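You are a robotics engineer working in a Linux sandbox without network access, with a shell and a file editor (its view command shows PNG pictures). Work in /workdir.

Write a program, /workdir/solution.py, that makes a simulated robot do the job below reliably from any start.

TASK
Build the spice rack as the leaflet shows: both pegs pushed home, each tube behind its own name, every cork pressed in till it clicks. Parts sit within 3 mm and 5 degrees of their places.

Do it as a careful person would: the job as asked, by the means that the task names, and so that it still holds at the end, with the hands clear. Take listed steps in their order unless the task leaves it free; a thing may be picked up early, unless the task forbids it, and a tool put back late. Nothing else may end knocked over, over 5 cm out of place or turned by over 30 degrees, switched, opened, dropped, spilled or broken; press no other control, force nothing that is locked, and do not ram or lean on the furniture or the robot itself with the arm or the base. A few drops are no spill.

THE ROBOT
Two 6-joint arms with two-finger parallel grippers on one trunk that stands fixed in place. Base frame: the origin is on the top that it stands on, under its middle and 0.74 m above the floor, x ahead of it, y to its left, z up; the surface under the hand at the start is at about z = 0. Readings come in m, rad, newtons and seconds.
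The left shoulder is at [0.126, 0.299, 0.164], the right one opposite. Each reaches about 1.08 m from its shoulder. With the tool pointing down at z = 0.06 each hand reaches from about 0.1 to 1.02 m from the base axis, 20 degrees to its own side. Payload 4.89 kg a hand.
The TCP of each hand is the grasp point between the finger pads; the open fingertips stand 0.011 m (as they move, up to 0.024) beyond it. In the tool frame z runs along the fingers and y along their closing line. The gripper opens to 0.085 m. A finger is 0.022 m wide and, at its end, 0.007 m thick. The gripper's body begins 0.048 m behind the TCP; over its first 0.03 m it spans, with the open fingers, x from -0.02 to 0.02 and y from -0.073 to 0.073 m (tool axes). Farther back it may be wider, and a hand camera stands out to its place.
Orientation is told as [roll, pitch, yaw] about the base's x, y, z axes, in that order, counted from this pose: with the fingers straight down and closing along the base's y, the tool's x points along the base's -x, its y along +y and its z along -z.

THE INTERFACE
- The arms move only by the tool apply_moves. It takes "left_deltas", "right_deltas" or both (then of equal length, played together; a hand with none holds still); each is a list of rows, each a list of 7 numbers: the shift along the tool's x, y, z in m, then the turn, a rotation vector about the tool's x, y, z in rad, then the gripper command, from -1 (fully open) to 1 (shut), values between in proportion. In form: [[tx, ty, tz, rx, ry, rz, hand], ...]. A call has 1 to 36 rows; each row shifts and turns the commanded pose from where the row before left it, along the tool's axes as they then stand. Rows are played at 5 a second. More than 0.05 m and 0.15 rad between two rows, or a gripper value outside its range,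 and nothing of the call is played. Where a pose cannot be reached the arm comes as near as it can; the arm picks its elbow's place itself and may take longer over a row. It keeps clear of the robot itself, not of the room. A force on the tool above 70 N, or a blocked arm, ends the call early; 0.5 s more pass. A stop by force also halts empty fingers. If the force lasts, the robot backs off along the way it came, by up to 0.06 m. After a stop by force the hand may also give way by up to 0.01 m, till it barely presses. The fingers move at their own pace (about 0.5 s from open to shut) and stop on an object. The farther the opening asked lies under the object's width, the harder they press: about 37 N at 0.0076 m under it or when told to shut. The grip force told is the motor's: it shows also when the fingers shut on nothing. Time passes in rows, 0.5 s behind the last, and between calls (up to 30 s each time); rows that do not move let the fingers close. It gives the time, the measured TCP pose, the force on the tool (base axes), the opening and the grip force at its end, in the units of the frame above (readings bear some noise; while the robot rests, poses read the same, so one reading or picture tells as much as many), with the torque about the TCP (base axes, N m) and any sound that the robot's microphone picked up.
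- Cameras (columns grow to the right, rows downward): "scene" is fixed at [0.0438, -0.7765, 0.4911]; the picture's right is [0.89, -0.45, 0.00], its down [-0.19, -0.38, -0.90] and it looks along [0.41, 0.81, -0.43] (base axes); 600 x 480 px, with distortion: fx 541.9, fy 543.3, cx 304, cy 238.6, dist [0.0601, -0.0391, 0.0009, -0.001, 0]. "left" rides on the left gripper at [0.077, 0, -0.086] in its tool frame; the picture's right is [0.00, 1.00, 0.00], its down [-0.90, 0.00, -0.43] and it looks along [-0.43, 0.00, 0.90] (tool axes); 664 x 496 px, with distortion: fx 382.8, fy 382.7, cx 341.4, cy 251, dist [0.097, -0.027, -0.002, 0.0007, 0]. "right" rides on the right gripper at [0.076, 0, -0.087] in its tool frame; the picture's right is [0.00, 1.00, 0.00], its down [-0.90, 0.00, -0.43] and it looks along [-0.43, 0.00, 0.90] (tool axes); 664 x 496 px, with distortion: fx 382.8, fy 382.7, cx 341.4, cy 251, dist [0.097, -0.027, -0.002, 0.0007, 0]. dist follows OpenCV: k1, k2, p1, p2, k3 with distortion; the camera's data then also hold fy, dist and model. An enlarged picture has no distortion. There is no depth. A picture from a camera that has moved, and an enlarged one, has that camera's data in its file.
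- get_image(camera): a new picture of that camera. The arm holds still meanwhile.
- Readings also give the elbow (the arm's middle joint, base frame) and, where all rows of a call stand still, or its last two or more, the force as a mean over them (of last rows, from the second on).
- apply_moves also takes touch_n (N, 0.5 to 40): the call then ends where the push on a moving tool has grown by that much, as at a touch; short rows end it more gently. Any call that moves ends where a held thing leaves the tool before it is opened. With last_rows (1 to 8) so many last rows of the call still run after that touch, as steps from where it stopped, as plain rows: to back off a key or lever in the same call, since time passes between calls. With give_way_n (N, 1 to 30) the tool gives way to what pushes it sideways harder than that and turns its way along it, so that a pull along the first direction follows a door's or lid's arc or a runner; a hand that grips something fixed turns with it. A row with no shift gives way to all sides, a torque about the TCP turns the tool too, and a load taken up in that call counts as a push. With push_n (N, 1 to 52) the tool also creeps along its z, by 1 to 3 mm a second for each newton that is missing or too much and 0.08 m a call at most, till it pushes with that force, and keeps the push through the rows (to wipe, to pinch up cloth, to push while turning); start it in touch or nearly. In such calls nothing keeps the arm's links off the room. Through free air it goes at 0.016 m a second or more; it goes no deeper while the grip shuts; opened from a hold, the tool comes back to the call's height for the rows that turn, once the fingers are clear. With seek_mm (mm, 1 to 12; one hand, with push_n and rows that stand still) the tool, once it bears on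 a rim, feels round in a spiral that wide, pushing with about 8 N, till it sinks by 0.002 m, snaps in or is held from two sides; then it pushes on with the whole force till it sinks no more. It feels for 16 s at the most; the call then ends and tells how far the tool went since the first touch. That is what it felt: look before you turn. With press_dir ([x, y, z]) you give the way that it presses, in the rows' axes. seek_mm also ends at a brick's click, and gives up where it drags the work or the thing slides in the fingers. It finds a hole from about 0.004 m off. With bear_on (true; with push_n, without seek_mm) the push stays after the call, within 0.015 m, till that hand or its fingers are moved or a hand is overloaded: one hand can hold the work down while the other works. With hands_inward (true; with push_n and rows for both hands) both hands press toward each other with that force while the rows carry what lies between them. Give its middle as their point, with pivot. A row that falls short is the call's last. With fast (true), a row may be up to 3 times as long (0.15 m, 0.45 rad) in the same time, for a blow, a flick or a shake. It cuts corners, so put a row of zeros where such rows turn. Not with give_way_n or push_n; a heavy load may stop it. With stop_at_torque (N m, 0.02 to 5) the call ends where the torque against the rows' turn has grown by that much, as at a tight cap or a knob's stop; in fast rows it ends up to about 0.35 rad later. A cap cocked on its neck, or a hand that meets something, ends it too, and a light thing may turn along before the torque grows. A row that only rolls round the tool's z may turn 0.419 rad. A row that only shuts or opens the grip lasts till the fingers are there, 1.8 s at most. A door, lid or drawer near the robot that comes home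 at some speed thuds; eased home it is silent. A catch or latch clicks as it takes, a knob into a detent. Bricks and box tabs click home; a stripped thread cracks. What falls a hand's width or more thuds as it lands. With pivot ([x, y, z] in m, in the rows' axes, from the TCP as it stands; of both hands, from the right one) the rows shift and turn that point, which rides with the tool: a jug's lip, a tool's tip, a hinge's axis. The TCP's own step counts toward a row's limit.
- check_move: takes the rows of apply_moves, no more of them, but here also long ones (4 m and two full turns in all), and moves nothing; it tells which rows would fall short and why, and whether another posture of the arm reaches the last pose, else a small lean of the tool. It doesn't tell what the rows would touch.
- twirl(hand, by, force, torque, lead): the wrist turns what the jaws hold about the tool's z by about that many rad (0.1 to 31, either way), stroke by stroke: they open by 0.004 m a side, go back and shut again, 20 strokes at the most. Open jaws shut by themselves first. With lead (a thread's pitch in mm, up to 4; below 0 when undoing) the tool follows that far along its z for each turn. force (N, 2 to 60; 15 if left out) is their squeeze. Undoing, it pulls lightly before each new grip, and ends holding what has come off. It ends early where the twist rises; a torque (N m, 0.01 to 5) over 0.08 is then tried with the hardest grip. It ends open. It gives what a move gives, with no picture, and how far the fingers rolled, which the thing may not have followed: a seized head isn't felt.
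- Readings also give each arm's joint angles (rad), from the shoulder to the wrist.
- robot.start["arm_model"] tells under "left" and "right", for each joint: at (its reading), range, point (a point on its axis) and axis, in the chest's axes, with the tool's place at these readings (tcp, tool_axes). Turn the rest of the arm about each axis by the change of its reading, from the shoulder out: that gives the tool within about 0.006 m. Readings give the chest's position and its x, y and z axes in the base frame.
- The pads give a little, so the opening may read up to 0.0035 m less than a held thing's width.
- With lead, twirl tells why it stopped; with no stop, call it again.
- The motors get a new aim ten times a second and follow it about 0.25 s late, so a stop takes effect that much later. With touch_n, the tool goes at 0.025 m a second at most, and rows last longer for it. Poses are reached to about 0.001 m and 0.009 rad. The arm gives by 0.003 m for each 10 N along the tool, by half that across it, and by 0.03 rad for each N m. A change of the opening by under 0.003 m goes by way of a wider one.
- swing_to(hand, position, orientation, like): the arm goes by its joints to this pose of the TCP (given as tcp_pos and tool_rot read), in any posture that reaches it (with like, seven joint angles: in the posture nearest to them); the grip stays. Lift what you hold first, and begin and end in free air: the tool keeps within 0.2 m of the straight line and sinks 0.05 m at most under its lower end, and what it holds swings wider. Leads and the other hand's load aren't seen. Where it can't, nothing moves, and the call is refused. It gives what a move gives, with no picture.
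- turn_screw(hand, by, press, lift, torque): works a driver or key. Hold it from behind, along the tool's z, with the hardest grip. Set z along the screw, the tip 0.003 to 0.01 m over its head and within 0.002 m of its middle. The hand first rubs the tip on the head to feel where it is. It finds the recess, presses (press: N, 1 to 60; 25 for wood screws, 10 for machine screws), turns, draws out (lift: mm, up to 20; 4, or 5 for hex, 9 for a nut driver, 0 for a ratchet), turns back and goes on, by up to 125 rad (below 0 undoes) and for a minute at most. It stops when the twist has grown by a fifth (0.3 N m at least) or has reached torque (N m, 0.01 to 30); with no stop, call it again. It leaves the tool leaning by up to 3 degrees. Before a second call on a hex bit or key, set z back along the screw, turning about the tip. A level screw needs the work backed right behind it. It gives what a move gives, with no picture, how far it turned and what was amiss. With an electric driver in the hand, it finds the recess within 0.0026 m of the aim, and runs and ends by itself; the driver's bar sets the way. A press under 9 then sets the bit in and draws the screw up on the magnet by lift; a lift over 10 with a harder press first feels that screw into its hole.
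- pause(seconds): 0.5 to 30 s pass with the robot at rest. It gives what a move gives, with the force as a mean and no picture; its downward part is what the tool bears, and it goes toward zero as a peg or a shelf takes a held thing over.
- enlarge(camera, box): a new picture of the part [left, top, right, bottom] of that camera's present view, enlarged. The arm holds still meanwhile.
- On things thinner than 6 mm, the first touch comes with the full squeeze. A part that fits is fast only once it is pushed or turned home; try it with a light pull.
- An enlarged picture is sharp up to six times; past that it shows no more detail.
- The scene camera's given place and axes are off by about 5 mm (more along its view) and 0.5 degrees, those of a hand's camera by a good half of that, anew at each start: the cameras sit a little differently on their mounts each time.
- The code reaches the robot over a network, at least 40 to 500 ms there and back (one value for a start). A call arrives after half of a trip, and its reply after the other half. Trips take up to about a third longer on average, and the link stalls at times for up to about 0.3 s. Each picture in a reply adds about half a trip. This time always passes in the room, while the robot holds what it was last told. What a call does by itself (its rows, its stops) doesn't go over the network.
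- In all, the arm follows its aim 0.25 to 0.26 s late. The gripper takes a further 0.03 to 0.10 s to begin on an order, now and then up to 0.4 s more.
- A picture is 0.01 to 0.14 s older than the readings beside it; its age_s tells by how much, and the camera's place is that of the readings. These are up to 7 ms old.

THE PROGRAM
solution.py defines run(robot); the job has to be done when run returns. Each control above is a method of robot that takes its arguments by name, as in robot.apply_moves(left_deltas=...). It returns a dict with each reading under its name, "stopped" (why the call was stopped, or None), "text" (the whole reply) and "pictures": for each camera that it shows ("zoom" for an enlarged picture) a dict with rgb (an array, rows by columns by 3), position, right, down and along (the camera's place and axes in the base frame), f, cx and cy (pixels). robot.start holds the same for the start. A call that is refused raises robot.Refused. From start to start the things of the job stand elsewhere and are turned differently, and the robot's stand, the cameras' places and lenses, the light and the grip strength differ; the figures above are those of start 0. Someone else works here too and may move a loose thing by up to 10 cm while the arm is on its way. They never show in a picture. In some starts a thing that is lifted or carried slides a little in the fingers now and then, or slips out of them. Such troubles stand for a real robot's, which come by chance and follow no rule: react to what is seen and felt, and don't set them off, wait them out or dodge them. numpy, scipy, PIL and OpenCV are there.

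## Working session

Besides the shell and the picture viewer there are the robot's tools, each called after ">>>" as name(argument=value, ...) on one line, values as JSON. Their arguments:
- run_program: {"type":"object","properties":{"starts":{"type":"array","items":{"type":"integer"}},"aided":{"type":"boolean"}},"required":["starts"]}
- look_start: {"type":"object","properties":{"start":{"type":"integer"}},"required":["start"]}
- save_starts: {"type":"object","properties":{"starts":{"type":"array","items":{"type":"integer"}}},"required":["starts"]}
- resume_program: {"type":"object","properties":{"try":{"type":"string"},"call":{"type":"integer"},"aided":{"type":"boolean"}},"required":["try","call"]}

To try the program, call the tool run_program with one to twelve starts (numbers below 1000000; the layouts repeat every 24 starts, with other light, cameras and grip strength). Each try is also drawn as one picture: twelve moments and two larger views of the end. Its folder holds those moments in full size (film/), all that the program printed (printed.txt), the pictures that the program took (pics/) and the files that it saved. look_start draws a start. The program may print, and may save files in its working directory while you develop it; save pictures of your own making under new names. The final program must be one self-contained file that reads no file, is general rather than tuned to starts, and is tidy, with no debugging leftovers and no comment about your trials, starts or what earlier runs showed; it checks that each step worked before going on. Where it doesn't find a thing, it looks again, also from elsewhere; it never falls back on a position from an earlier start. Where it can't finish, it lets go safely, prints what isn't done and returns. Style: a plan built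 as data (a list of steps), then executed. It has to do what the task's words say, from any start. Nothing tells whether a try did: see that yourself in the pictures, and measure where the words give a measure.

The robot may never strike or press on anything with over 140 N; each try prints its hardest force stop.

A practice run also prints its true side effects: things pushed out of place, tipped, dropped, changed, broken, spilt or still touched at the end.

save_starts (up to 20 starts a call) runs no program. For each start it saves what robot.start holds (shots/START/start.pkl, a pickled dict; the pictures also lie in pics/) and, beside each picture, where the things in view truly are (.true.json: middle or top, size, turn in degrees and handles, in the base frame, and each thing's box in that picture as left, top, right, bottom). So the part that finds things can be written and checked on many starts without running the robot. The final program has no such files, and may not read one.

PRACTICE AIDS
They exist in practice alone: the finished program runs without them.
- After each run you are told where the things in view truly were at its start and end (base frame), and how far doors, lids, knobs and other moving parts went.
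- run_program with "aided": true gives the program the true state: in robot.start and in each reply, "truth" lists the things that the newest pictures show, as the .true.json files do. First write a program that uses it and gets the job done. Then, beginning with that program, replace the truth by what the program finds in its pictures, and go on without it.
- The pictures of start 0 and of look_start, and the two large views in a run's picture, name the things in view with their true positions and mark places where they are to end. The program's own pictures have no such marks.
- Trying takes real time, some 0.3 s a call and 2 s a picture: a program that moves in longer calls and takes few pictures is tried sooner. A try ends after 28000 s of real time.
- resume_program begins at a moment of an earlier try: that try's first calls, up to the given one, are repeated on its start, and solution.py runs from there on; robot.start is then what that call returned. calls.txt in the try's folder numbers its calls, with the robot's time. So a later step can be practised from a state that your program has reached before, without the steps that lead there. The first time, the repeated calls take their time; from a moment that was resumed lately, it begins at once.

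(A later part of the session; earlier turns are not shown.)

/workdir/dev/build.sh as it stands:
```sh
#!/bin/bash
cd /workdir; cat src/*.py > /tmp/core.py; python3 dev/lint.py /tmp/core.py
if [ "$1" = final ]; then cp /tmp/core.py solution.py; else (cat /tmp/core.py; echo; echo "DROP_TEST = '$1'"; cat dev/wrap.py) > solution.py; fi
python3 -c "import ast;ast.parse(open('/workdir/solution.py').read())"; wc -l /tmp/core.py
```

```bash
cd /workdir && cat src/f_cell.py; cat dev/wrap.py
```

```text
# ---------------------------------------------------------------- carrying the plan out

STOCK = {"leaflet": 1, "rail": 1, "block": 1, "holder": 1, "tube": 7, "upright": 2, "peg": 2, "cork": 7}
SURVEY = {  # where each camera stands, half a metre up, and the point of the table that it looks at
    "left": [((0.47, 0.36), (0.52, 0.42)), ((0.28, 0.28), (0.3, 0.36)),
             ((0.48, 0.08), (0.54, 0.06)), ((0.22, 0.05), (0.2, 0.0))],
    "right": [((0.24, -0.16), (0.22, -0.32)), ((0.49, -0.22), (0.54, -0.38)),
              ((0.47, -0.08), (0.48, -0.14)), ((0.3, -0.02), (0.3, 0.02))],
}
ATTEMPTS = 9


def well_seen(thing, views, around):
    return sum(len(visible_edges(thing, view, around)[0]) for view in views) > 0.4 * len(fixed_edges(thing.kind))


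def leaning(distance, angle):
    """The freedom of a part that stands in a socket."""
    return np.diag([0, 0, 0, angle, angle, 0])[3:5].tolist() + np.diag([distance] * 2 + [0] * 4)[:2].tolist()


def held_freedom(tool, T):
    """How a thing at pose T may be off in the fingers of the tool, if it has not slid."""
    x, y, z = tool[:3, :3].T
    lever = T[:3, 3] - place(tool, (0, 0, 0.015))
    shifts = [np.r_[shift, 0, 0, 0] for shift in (0.003 * x, 0.0025 * y)]
    return np.array(shifts + [np.r_[np.cross(axis, lever), axis] for axis in (0.01 * x, 0.015 * y, 0.01 * z)])


class Cell:
    """The robot at its table."""

    def __init__(self, robot):
        self.robot, self.reply = robot, robot.start
        self.table, self.dice = Table(), np.random.default_rng(0)
        self.arms = [Arm(self, hand) for hand in HANDS]
        self.busy = self.arms[0]  # the arm that works on the present step
        self.colours = None  # of the plinth's patches, in the order of its pockets
        self.clicked = False

    def call(self, control, **arguments):
        try:
            reply = getattr(self.robot, control)(**arguments)
        except self.robot.Refused as refusal:
            raise NoWay(str(refusal)) from refusal
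        self.clicked |= "snap" in reply["text"]
        if control == "apply_moves":
            self.reply = reply
        return reply

    # ---- finding things

    def survey(self, again=0):
        """Views of the whole table; each further survey takes them from other sides."""
        views = []
        for arm in self.arms[::-1]:
            for eye, target in SURVEY[arm.hand]:
                shift = self.dice.uniform(-0.06, 0.06, 3) * (again > 0)
                with suppress(Trouble):
                    views.append(arm.look_from(np.r_[eye, 0.5] + shift, np.r_[target, 0], 0.9 * np.sin(2 * again)))
        return views

    def circle_over(self, arm, point, height, yaws):
        views = []
        for yaw in yaws:
            out = np.array([np.cos(yaw), np.sin(yaw), 0])
            centre = np.array([*point[:2], 0])
            with suppress(Trouble):
                views.append(arm.look_from(centre - 0.06 * out + height * UP, centre + 0.03 * out, yaw))
        return views

    def set_up(self):
        """Finds the plinth, calibrates both cameras on it, and then finds all else."""
        table = self.table
        for arm in self.arms:
            arm.rise(0.42 - arm.T[2, 3])
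        for again in range(3):
            views = self.survey(again)
            own = {arm: [view for view in views if view.arm is arm] for arm in self.arms}
            found = [(support(plinth, own[arm], []), plinth) for arm in self.arms
                     for plinth in search("plinth", 1, own[arm], [], table)]
            if not found:
                continue
            plinth = max(found, key=lambda pair: pair[0])[1]
            for arm, side in zip(self.arms, (0.6, -0.6)):
                own[arm] += self.circle_over(arm, plinth.middle, 0.33, side + np.array([-1.9, -0.6, 0.6, 1.9]))
            if all(calibrate(arm, plinth, [v for v in own[arm] if well_seen(plinth, [v], [])]) for arm in self.arms):
                break
        else:
            raise Trouble("the plinth was not found")
        views = sum(own.values(), [])
        plinth.name, plinth.built = "plinth", True
        table.things = [plinth] + search("leaflet", 1, views, [plinth], table)
        table.high = np.array([border(views, table.things, 0, 0.66, 0.9) or table.high[0],
                               border(views, table.things, 1, 0.52, 0.9) or table.high[1]])
        table.low[1] = border(views, table.things, 1, -0.44, -0.8) or table.low[1]
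        self.colours = patch_colours(plinth, views, table.things)
        self.take_stock(views)

    def take_stock(self, views, leniency=0):
        """Drops from the model what the views show to be gone, and seeks all that is missing."""
        table = self.table
        for thing in [t for t in table.things if not t.built and well_seen(t, views, table.things)]:
            if fit(thing, views, lying_freedom(thing, 0.004), table.things) < FOUND:
                table.forget(thing)
        if well_seen(table.anchor, views, table.things) and not self.follow_rack(views):
            for plinth in search("plinth", 1, views, [t for t in table.things if not t.built], table):
                table.move_rack(table.named("plinth"), plinth.T)
        for kind, count in STOCK.items():
            missing = count - len(table.all(kind))
            if missing and kind == "tube":
                self.find_tubes(views)
            elif missing:
                table.things += search(kind, missing, views, table.things, table, FOUND - leniency * (kind in WOODEN))
        table.last_seen = None

    def find_tubes(self, views):
        """Adds the missing tubes, each named after the patch on the plinth that has its colour."""
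        table = self.table
        wanted = [n for n in range(7) if table.named(f"tube {n + 1}") is None]
        tubes = [tube for holder in table.all("holder") for tube in tubes_in(holder, views, table.things)]
        if len(tubes) < len(wanted):
            tubes += search("tube", len(wanted) - len(tubes) + 1, views, table.things + tubes, table)
        if not tubes:
            return
        colours = [colour(tube, LABEL_SKIN, views, table.things + tubes) for tube in tubes]
        unlike = cdist(colours, self.colours[wanted], "sqeuclidean")
        for i, j in zip(*linear_sum_assignment(unlike + 0.1 * np.arange(len(tubes))[:, None])):
            if unlike[i, j] < 0.5:
                tubes[i].name = f"tube {wanted[j] + 1}"
                table.things.append(tubes[i])

    def follow_rack(self, views):
        """Measures where the rack stands now; tells whether it was found."""
        anchor = self.table.anchor
        before = anchor.T
        found = fit(anchor, views, sliding(0.006, 0.025), self.table.things) > FOUND
        now, anchor.T = anchor.T, before
        if found:
            self.table.move_rack(anchor, now)
        return found

    def stands_out(self, step, views):
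        """How far the step's part is seen to stand out of its seat, or None if it is not in it."""
        self.follow_rack(views)
        seat, others = seat_of(step, self.table), [t for t in self.table.things if t.name != step.name]
        freedom = np.array([np.r_[0.004 * seat.out, 0, 0, 0], *leaning(0.001, 0.02)])
        guesses = [Thing(step.kind, shifted(seat.T, out * MM * seat.out))
                   for out in range(0, HANDLING[step.kind].caught + 4, 7)]
        scores = [fit(guess, views, freedom, others) for guess in guesses]
        seen = max(scores) > HANDLING[step.kind].seen
        return difference(guesses[np.argmax(scores)].T, seat.T)[:3] @ seat.out if seen else None

    def fallen_in(self, step, views):
        """A missing part that has fallen onto the step's seat, or into it, as a list of one or none."""
        table = self.table
        if step.kind == "cork":
            score, cork = cork_on(table.named(step.onto), views, table.things)
            if score - 0.06 * table.doubts(cork) > (FOUND + SURE) / 2:
                return [cork]
        part = Thing(step.kind, seat_of(step, table).T, step.name, built=True)
        likely = table.named(step.name) is None and table.doubts(part) < 2
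        return [part] if likely and self.stands_out(step, views) is not None else []

    def seek(self, step):
        """Looks again, first near by and then all over, till a part for the step is known."""
        table = self.table
        for again in range(4):
            if table.last_seen is not None:
                views = self.circle_over(self.arms[int(table.last_seen[1] > 0)], table.last_seen, 0.45, (-1.2, 0, 1.2))
            elif table.parts_for(step):
                return
            else:
                views = self.survey(again + 1)
            self.take_stock(views, leniency=0.04 * again)
            if len(table.all(step.kind)) < STOCK[step.kind]:
                table.things += self.fallen_in(step, views)
        if not table.parts_for(step):
            raise LookupError(f"no part for {step.name} was found")

    # ---- taking and putting

    def reach_for(self, step):
        """Brings a hand before a part; returns the grasp, and where it has to be set down first, if at all."""
        for _ in range(12):
            parts, seat = self.table.parts_for(step), seat_of(step, self.table)
            grasp, spot = best_way(self.arms, self.table, parts, seat)
            if grasp is None:
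                self.draw_out(parts[self.dice.integers(len(parts))])
                raise Trouble(f"the {step.kind} could not be gripped where it lay, and was drawn out")
            arm, tool = grasp.arm, grasp.thing.T @ inv(grasp.hold)
            grasp.thing.failures[arm.hand] += 0.7
            arm.other.park()
            self.busy, arm.gap = arm, grasp.opening
            with suppress(NoWay):
                arm.travel(backed(tool, STAND_OFF), then=taking(tool))
                return grasp, spot
        raise Trouble(f"no {step.kind} can be reached")

    def draw_out(self, thing):
        """Draws a thing along the table with shut fingertips, away from what hems it in."""
        self.table.forget(thing)
        arm, tool, way = best_drag(self.arms, self.table, thing)
        arm.other.park()
        self.busy, arm.gap = arm, 0
        arm.travel(backed(tool, STAND_OFF), then=[tool, shifted(tool, way)])
        arm.feel(backed(tool, 0.012))
        if arm.feel(backed(tool, -0.006), 2, pace=1.5 * MM):
            arm.play(straight(arm.T, shifted(arm.T, way), 16), push_n=3, press_dir=(-UP @ arm.T[:3, :3]).tolist())
        arm.feel(backed(arm.T, 0.01))

    def measure_part(self, thing, view):
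        """Measures from close by where a loose part is and, if there is any doubt, which way up."""
        things, thing.close_ups = self.table.things, [view, *thing.close_ups]
        seen = fit(thing, [view], lying_freedom(thing, 0.008), things)
        if seen < SURE:
            better, guess = best_resting(thing, thing.close_ups, things)
            if better > max(FOUND, support(thing, thing.close_ups, things) + 0.06):
                thing.T = guess.T
                raise Trouble(f"the {thing.kind} lies another way than it seemed")
        if seen < FOUND:
            self.table.forget(thing)
            raise Trouble(f"the {thing.kind} is not where it was")

    def pick(self, grasp):
        arm, thing, table = grasp.arm, grasp.thing, self.table
        for _ in range(3):
            before = thing.T
            self.measure_part(thing, arm.look())
            tool = thing.T @ inv(grasp.hold)
            if norm(difference(thing.T, before) * [1, 1, 1, 0.05, 0.05, 0.05]) < 5 * MM:
                break
            arm.travel(backed(tool, STAND_OFF), then=taking(tool))
        if np.isinf(arm.crowding([[tool, backed(tool, STAND_OFF / 2)]], arm.riders(), [thing])):
            raise Trouble(f"no room to grip the {thing.kind} that way")
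        arm.glide(backed(tool, STAND_OFF - 5 * MM))
        if arm.feel(tool):
            if norm(difference(arm.T, tool)[:3]) > 3 * MM:
                table.forget(thing)
                raise Trouble(f"the fingers met something on their way to the {thing.kind}")
            arm.glide(backed(arm.T, 2 * MM))
        arm.grip(0)
        if abs(arm.read("finger_gap") - grasp.width) > 3.5 * MM:
            arm.grip(grasp.opening)
            table.forget(thing)
            raise Trouble(f"the fingers did not shut on the {thing.kind}")
        off = difference(inv(arm.T) @ thing.T, grasp.hold)
        arm.load, arm.origin, thing.close_ups = thing, thing.T, []
        arm.hold = nudged(grasp.hold, off * [1, 0, 1, 0, 1, 0])  # the fingers centre and square what they grip
        if arm.feel(shifted(arm.T, thing.way_out), 12):
            arm.feel(tool)
            arm.let_go(grasp.opening)
            raise Trouble(f"the {thing.kind} does not come free")
        thing.way_out = 0.03 * UP

    def measure_hold(self, arm, view):
        """Measures how the load sits in the fingers, where it may have slid or swung."""
        load, tool = arm.load, arm.T
        others, T = [t for t in self.table.things if t is not load], tool @ arm.hold
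        firm = held_freedom(tool, T)
        slid = np.vstack([np.r_[0.004 * UP, 0, 0, 0], firm])
        swung = slid[[4, 0, 1, 2]] * [[10], [1], [1], [1]]
        guesses, scores = [Thing(load.kind, T)], []
        scores.append(fit(guesses[0], [view], firm, others))
        for slide, (freedom, doubt) in product(np.arange(0, arm.overlap, 0.008), ((slid, 0.06), (swung, 0.14))):
            if max(scores) + doubt < 0.85:
                guesses.append(Thing(load.kind, raised(T, -slide)))
                scores.append(fit(guesses[-1], [view], freedom, others) - doubt)
        if max(scores) < FOUND - 0.05:
            raise Trouble(f"the {load.kind} is not seen as it should be in the fingers")
        load.T = guesses[np.argmax(scores)].T
        arm.hold = inv(tool) @ load.T

    def measure_seat(self, step, view):
        table = self.table
        if not self.follow_rack([view]):
            table.last_seen = table.anchor.middle
            raise Trouble("the rack is not where it was")
        base = table.named(step.onto)
        before = base.T
        freedom = sliding(0.0015, 0.004) if base.kind == "plinth" else np.array(leaning(0.001, 0.03))
        if fit(base, [view], freedom, table.things) < FOUND - 0.1:
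            base.T = before
            if base.kind == "tube":  # plinth and uprights are where the rail shows them to be
                raise Trouble(f"{base.name} is not seen in its place")

    def lead_in(self, arm, goal, seat, force, caught=np.inf, release=0):
        """Brings the tool from above to the goal by way of the entry; returns how far it fell short.

        Where the load meets a rim, it is drawn back a little and tried again on the side to which it was pushed.
        """
        start, end = shifted(goal, seat.entry), shifted(goal, (release * MM - force * GIVE) * seat.out)
        arm.glide(raised(start, max(0, arm.T[2, 3] - start[2, 3])))
        for _ in range(0 if arm.feel(start) else 5):
            arm.aim(start)
            arm.feel(end, force, pace=2.5 * MM)
            short = difference(arm.T, goal)[:3] @ seat.out
            if self.clicked or short < caught * MM:
                break
            aside = difference(arm.T, end)[:3] + GIVE * arm.mean_force()
            aside -= aside @ seat.out * seat.out
            end = shifted(end, aside / norm(aside) * min(norm(aside) + 0.5 * MM, 1.5 * MM))
            start = shifted(end, (difference(arm.T, end)[:3] @ seat.out + 4 * MM) * seat.out)
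        return difference(arm.T, goal)[:3] @ seat.out

    def set_down(self, arm, T, opening):
        """Puts the load down on the table, or back into the holder, at pose T."""
        spot, tool = resting_place(T), T @ inv(arm.hold)
        if np.isinf(arm.crowding([[raised(tool, 5 * MM), backed(tool, STAND_OFF)]], gripper_spheres(opening))):
            raise NoWay(f"no room to put the {arm.load.kind} down there")
        arm.travel(shifted(tool, spot.hovers[0]), then=[tool, backed(tool, STAND_OFF)])
        with suppress(Trouble):
            self.measure_hold(arm, arm.look())
        self.lead_in(arm, T @ inv(arm.hold), spot, force=4)
        arm.let_go(opening).T = T
        arm.glide(backed(arm.T, STAND_OFF))

    def put_in(self, grasp, step):
        """Brings the load into its seat and lets go; tells whether it was felt to be home."""
        arm, thing, table, handling = grasp.arm, grasp.thing, self.table, HANDLING[step.kind]
        for _ in range(3):
            seat = seat_of(step, table)
            goal = seat.T @ grasp.spin @ inv(arm.hold)
            arm.travel(shifted(goal, seat.hovers[grasp.hover]), then=[shifted(goal, seat.entry), goal])
            view = arm.look()
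            self.measure_hold(arm, view)
            self.measure_seat(step, view)
            seat, self.clicked = seat_of(step, table), False
            goal = seat.T @ grasp.spin @ inv(arm.hold)
            way_in = [shifted(goal, seat.entry), shifted(goal, handling.release * MM * seat.out)]
            if np.isinf(arm.crowding([way_in], gripper_spheres(arm.read("finger_gap") + 7 * MM))):
                raise Trouble(f"no room to put the {thing.kind} in that way")
            short = self.lead_in(arm, goal, seat, handling.force, handling.caught, handling.release)
            if self.clicked or short < handling.caught * MM:
                arm.let_go(grasp.opening)
                thing.T, thing.name, thing.built = seat.T, step.name, True
                arm.glide(backed(arm.T, STAND_OFF))
                return self.clicked if step.kind == "cork" else short < 1.5 * MM
            print(f"{step.name}: stopped {short / MM:.0f} mm short of its seat")
            arm.feel(shifted(arm.T, max(0, 1.1 * norm(seat.entry) - short) * seat.out), 10)
        table.last_seen = seat.T[:3, 3]
        raise Trouble("it does not go in")

    def push_home(self, step, out):
        """Pushes a part that stands out of its seat with shut fingers; tells whether it got home."""
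        thing, seat, reach = self.table.named(step.name), seat_of(step, self.table), max(out, 0) + 6 * MM
        arm, tool = best_push(self.arms, thing, seat, reach)
        if arm is not self.busy:
            arm.other.park()
        self.busy, arm.gap = arm, 0
        start, force = shifted(tool, reach * seat.out), 1.5 * HANDLING[step.kind].force
        arm.travel(backed(start, STAND_OFF), then=[start, tool])
        if not arm.feel(start):
            arm.feel(shifted(tool, -force * GIVE * seat.out), force, pace=1.5 * MM)
        short = difference(arm.T, tool)[:3] @ seat.out
        arm.glide(shifted(arm.T, 6 * MM * seat.out))
        arm.gap = 0.05
        arm.glide(backed(arm.T, STAND_OFF))
        return short < 2 * MM

    def bring(self, step):
        """Fetches a part for the step and puts it in; tells whether it was felt to be home."""
        for _ in range(3):
            grasp, spot = self.reach_for(step)
            self.pick(grasp)
            if spot is None:
                return self.put_in(grasp, step)
            self.set_down(grasp.arm, spot.T @ grasp.spin, grasp.opening)
        raise Trouble(f"the {step.kind} could not be turned the right way")

    def check(self, step):
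        """Looks, from elsewhere too if need be, how far the step's part stands out of its seat."""
        thing = self.table.named(step.name)
        out = self.stands_out(step, [self.busy.look()])
        if out is None:
            out = self.stands_out(step, self.circle_over(self.busy, thing.middle, 0.36, (-1.2, 0, 1.2)))
        if out is None:
            self.table.forget(thing)
            raise Trouble("it is not in its seat")
        return out

    def build(self, step):
        self.seek(step)
        home = not self.table.parts_for(step)[0].built and self.bring(step)
        seat = seat_of(step, self.table)
        unsure = (2.5 + 2.5 * seat.out[2]) * MM  # from above, a height is seen less exactly
        out = self.check(step)
        for pushes in range(3):
            if home and (out < unsure or pushes == 2):
                return
            if pushes < 2:
                home, out = self.push_home(step, out), self.check(step)
        thing = self.table.named(step.name)
        thing.T, thing.built, thing.way_out = shifted(thing.T, out * seat.out), False, seat.entry
        raise Trouble("it does not go home, and is taken out again")

    def make_safe(self):
        """Puts down what a hand holds, and lifts that hand clear."""
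        arm = self.busy
        opening = arm.read("finger_gap") + 8 * MM
        for T in [arm.origin, *free_places(self.table, arm.load)] if arm.load else []:
            if arm.load:
                with suppress(Trouble):
                    self.set_down(arm, T, opening)
        with suppress(Trouble):
            while arm.load and np.isfinite(arm.crowding([[raised(arm.T, -0.01)]], gripper_spheres(opening))):
                if arm.feel(raised(arm.T, -0.01), 3):
                    break
        if arm.load:
            self.table.forget(arm.let_go(opening))
        with suppress(Trouble):
            arm.rise(np.clip(0.22 - arm.T[2, 3], 0, 0.08))

    def carry_out(self, step):
        """Tries a step anew after each trouble; tells whether it was done."""
        for _ in range(ATTEMPTS):
            try:
                self.build(step)
                return True
            except Trouble as trouble:
                print(f"{step.name}: {trouble}")
                self.make_safe()
        return False


def run(robot):
    cell, left = Cell(robot), list(PLAN)
    try:
        cell.set_up()
        for step in PLAN:
            if cell.carry_out(step):
                left.remove(step)
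            elif not any(part.built for part in cell.table.parts_for(step)):
                break
    except (Trouble, LookupError) as trouble:
        print("Stopped:", trouble)
        cell.make_safe()
    for arm in cell.arms:
        with suppress(Trouble):
            arm.park()
    print("Not done: " + ", ".join(step.name for step in left) if left else "The rack is built.")


# ================= dev logging (not part of the final program)
import pickle as _pk, time as _tm, traceback as _tb, sys as _sys
np.set_printoptions(precision=1, suppress=True, linewidth=200)
_L = open('log.txt', 'w'); _REC = []; _N = [0]; _CELL = [None]
def _log(*a): print(*a, file=_L, flush=True)
_print = print
def print(*a, **k):
    if 'file' not in k and _FAILED and str(a[0]).startswith('The rack'): return
    if 'file' in k or str(a[0]).startswith(('FAILED', 'Stopped', 'Not', 'The', 'Trace', 'no part')) or len(str(a[0])) > 200: _print(*a, **k)
    if 'file' not in k: _log('!!', *a)
_look0 = Arm.look
def _look(self):
    v = _look0(self); v.n = _N[0]; _N[0] += 1
    v.call = _CALLS[0]; _REC.append(('view', v.n, self.hand, {a.hand: (a.q, float(a.read('finger_gap'))) for a in self.cell.arms}, self.T, {k: x for k, x in v.lens.items() if k != 'rgb'})); return v
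Arm.look = _look
_fit0 = fit
def fit(thing, views, freedom, around=()):
    T0 = thing.T; who = _sys._getframe(1).f_code.co_name; s = _fit0(thing, views, freedom, around)
    if who == '<listcomp>': who = _sys._getframe(2).f_code.co_name
    if who not in ("askew", 'perched', 'search', 'calibrate', 'tubes_in', 'best_resting', 'cork_on'):
        d = difference(thing.T, T0); d[:3] = thing.middle - Thing(thing.kind, T0).middle
        R = views[0].arm.T[:3, :3] if views else np.eye(3); d = np.r_[d[:3] @ R, d[3:] @ R]
        _log(f'   fit {who} {thing.kind} v{[v.n for v in views] if len(views) < 4 else len(views)} s={s:.2f} d={d * 1e3}')
        _REC.append(('fit', who, thing.kind, T0, thing.T, [v.n for v in views], {v.arm.hand: v.arm.mount for v in views}, np.array(freedom), [(t.kind, t.T) for t in around if t is not thing], s))
    return s
_call0 = Cell.call
_CALLS = [0]
def _call(self, control, **k):
    r = _call0(self, control, **k); _CALLS[0] += 1
    if control == 'check_move' and 'every row' not in r['text']: _log(f"   check {_CALLS[0]} {r['text'][-170:]}")
    if control != 'apply_moves': return r
    h = next(iter(k))[:-7]
    ex = [l for l in r['text'].split('\n') if not l.startswith(('time_s', 'left_', 'right_', 'chest', 'left joints', 'right joints', 'truth', 'stops so far', 'hardest press')) and l.strip()]
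    if ex or r['stopped'] or 'touch_n' in k or norm(np.array(r[h + '_ft_force'])) > 3:
        _log(f"   call {_CALLS[0]} t={r['time_s']:.0f} {h} {_sys._getframe(3).f_code.co_name} F={np.array(r[h + '_ft_force'])} gap={r[h + '_finger_gap']}", *[e[:110] for e in ex], *([r[h + '_tcp_pos'], r[h + '_joint angles']] if 'leant' in r['text'] or 'limit' in r['text'] else []))
    return r
Cell.call = _call
def _wrap(cls, name, say):
    f = getattr(cls, name)
    def g(self, *a, **k):
        r = None
        try:
            r = f(self, *a, **k); return r
        finally:
            _log(say(self, r, *a))
    setattr(cls, name, g)
_wrap(Cell, 'lead_in', lambda s, r, arm, *a: f'   short {r if r is None else round(r * 1e3, 1)}')
_wrap(Cell, 'take_stock', lambda s, r, *v: f'stock {dict(Counter(t.kind for t in s.table.things))} {s.table.low * 1e3} {s.table.high * 1e3}')
_wrap(Cell, 'stands_out', lambda s, r, *a: f'   out {r if r is None else round(r * 1e3, 1)}')
_wrap(Cell, 'push_home', lambda s, r, *a: f'   pushed {r}')
_mh0 = Cell.measure_hold
def _mh(self, arm, view):
    h = arm.hold; k = arm.load.kind; m = Thing(k, h).middle; _mh0(self, arm, view); d = difference(arm.hold, h); d[:3] = Thing(k, arm.hold).middle - m
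    _log(f'   HOLD {k} v{view.n} {d * 1e3}')
Cell.measure_hold = _mh
_pick0 = Cell.pick
def _pick(self, g):
    _log(f"pick {g.thing.kind} {g.thing.name} at {g.thing.middle * 1e3} {g.arm.hand} cost {g.cost:.1f} lean {np.degrees(np.arccos(np.clip(-g.hold[2, 2], -1, 1))):.0f} call {_CALLS[0]}"); _pick0(self, g)
Cell.pick = _pick
_build0 = Cell.carry_out
def _build(self, st):
    _CELL[0] = self
    _REC.append(('state', st.name, _CALLS[0], [(t.kind, t.T, t.name, t.built) for t in self.table.things], {a.hand: a.mount for a in self.arms}, self.table.low, self.table.high, self.colours))
    _log(f"== {st.name} call {_CALLS[0]} t={self.reply['time_s']:.0f}"); return _build0(self, st)
Cell.carry_out = _build
_wrap(Arm, 'mean_force', lambda s, r: f'   rim F={r}')
_wrap(Cell, 'draw_out', lambda s, r, t: f'pick-drag {t.kind} {t.middle * 1e3}')
_wrap(Cell, 'fallen_in', lambda s, r, *a: f'   fallen_in {[(t.built, t.middle * 1e3, round(t.T[2, 2], 2)) for t in r or []]}')
_DROPS = []; _FAILED = []
if DROP_TEST:
    _rows0 = Arm.rows
    def _rows(self, poses):
        k = _rows0(self, poses); f = _sys._getframe(1)
        if self.load and _DROPS and _STEP[0] in _DROPS and f.f_code.co_name == 'play' and _sys._getframe(3).f_code.co_name == 'travel' and len(poses) > 8:
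            _DROPS.remove(_STEP[0]); rows = k[self.hand + '_deltas']; i = int(_RNG.integers(2, min(len(rows), 30) - 1))
            g = 1 - 2 * (float(self.read('finger_gap')) + 0.012) / OPEN
            rows[:] = rows[:i] + [r[:6] + [g] for r in rows[i:i + 2]] + [[0] * 6 + [g]] + [[0] * 6 + [1]] * 3
            print(f'INJECT {_STEP[0]} row {i}/{len(poses)} at', (poses[i][:3, 3] * 1e3).round())
        return k
    Arm.rows = _rows
    _STEP = [None]; _co = Cell.carry_out
    def _co2(self, st):
        global _RNG
        if _STEP[0] is None:
            _RNG = np.random.default_rng(int(self.robot.start['pictures']['scene']['rgb'].sum()))
            _DROPS.extend([f'upright {_RNG.integers(1, 3)}', f'peg {_RNG.integers(1, 3)}', *(f'cork {n}' for n in _RNG.choice(7, 2, replace=False) + 1)])
            if DROP_TEST == 'early': _DROPS[:] = ['upright 1', 'upright 2', 'peg 1', 'peg 2']
            if DROP_TEST == 'rail': _DROPS[:] = ['rail', 'rail']
        if DROP_TEST == 'rail' and st.kind in ('peg', 'tube', 'cork'): return True
        if DROP_TEST == 'early' and st.kind in ('tube', 'cork'): return True
        _STEP[0] = st.name
        if self.table.named(st.onto) is None or not self.table.named(st.onto).built: return True
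        try: ok = _co(self, st)
        except LookupError as e: print(e); ok = False
        if not ok: print('FAILED', st.name); _FAILED.append(st.name)
        return ok or st.kind not in ('upright', 'rail')
    Cell.carry_out = _co2
_run0 = run
def run(robot):
    t0 = _tm.time()
    try: _run0(robot)
    except Exception: print(_tb.format_exc()[-900:])
    _print(f'real {_tm.time() - t0:.0f}s cpu {_tm.process_time():.0f}s calls {_CALLS[0]} pics {_N[0]}')
    _pk.dump(_REC, open('rec.pkl', 'wb'))
```

```bash
cd /workdir && cp -r src /tmp/src_032 && dev/build.sh && tail -3 solution.py && grep -n "^DROP_TEST" solution.py
```

```text
long lines []
1782 /tmp/core.py
    except Exception: print(_tb.format_exc()[-900:])
    _print(f'real {_tm.time() - t0:.0f}s cpu {_tm.process_time():.0f}s calls {_CALLS[0]} pics {_N[0]}')
    _pk.dump(_REC, open('rec.pkl', 'wb'))
1784:DROP_TEST = ''
```

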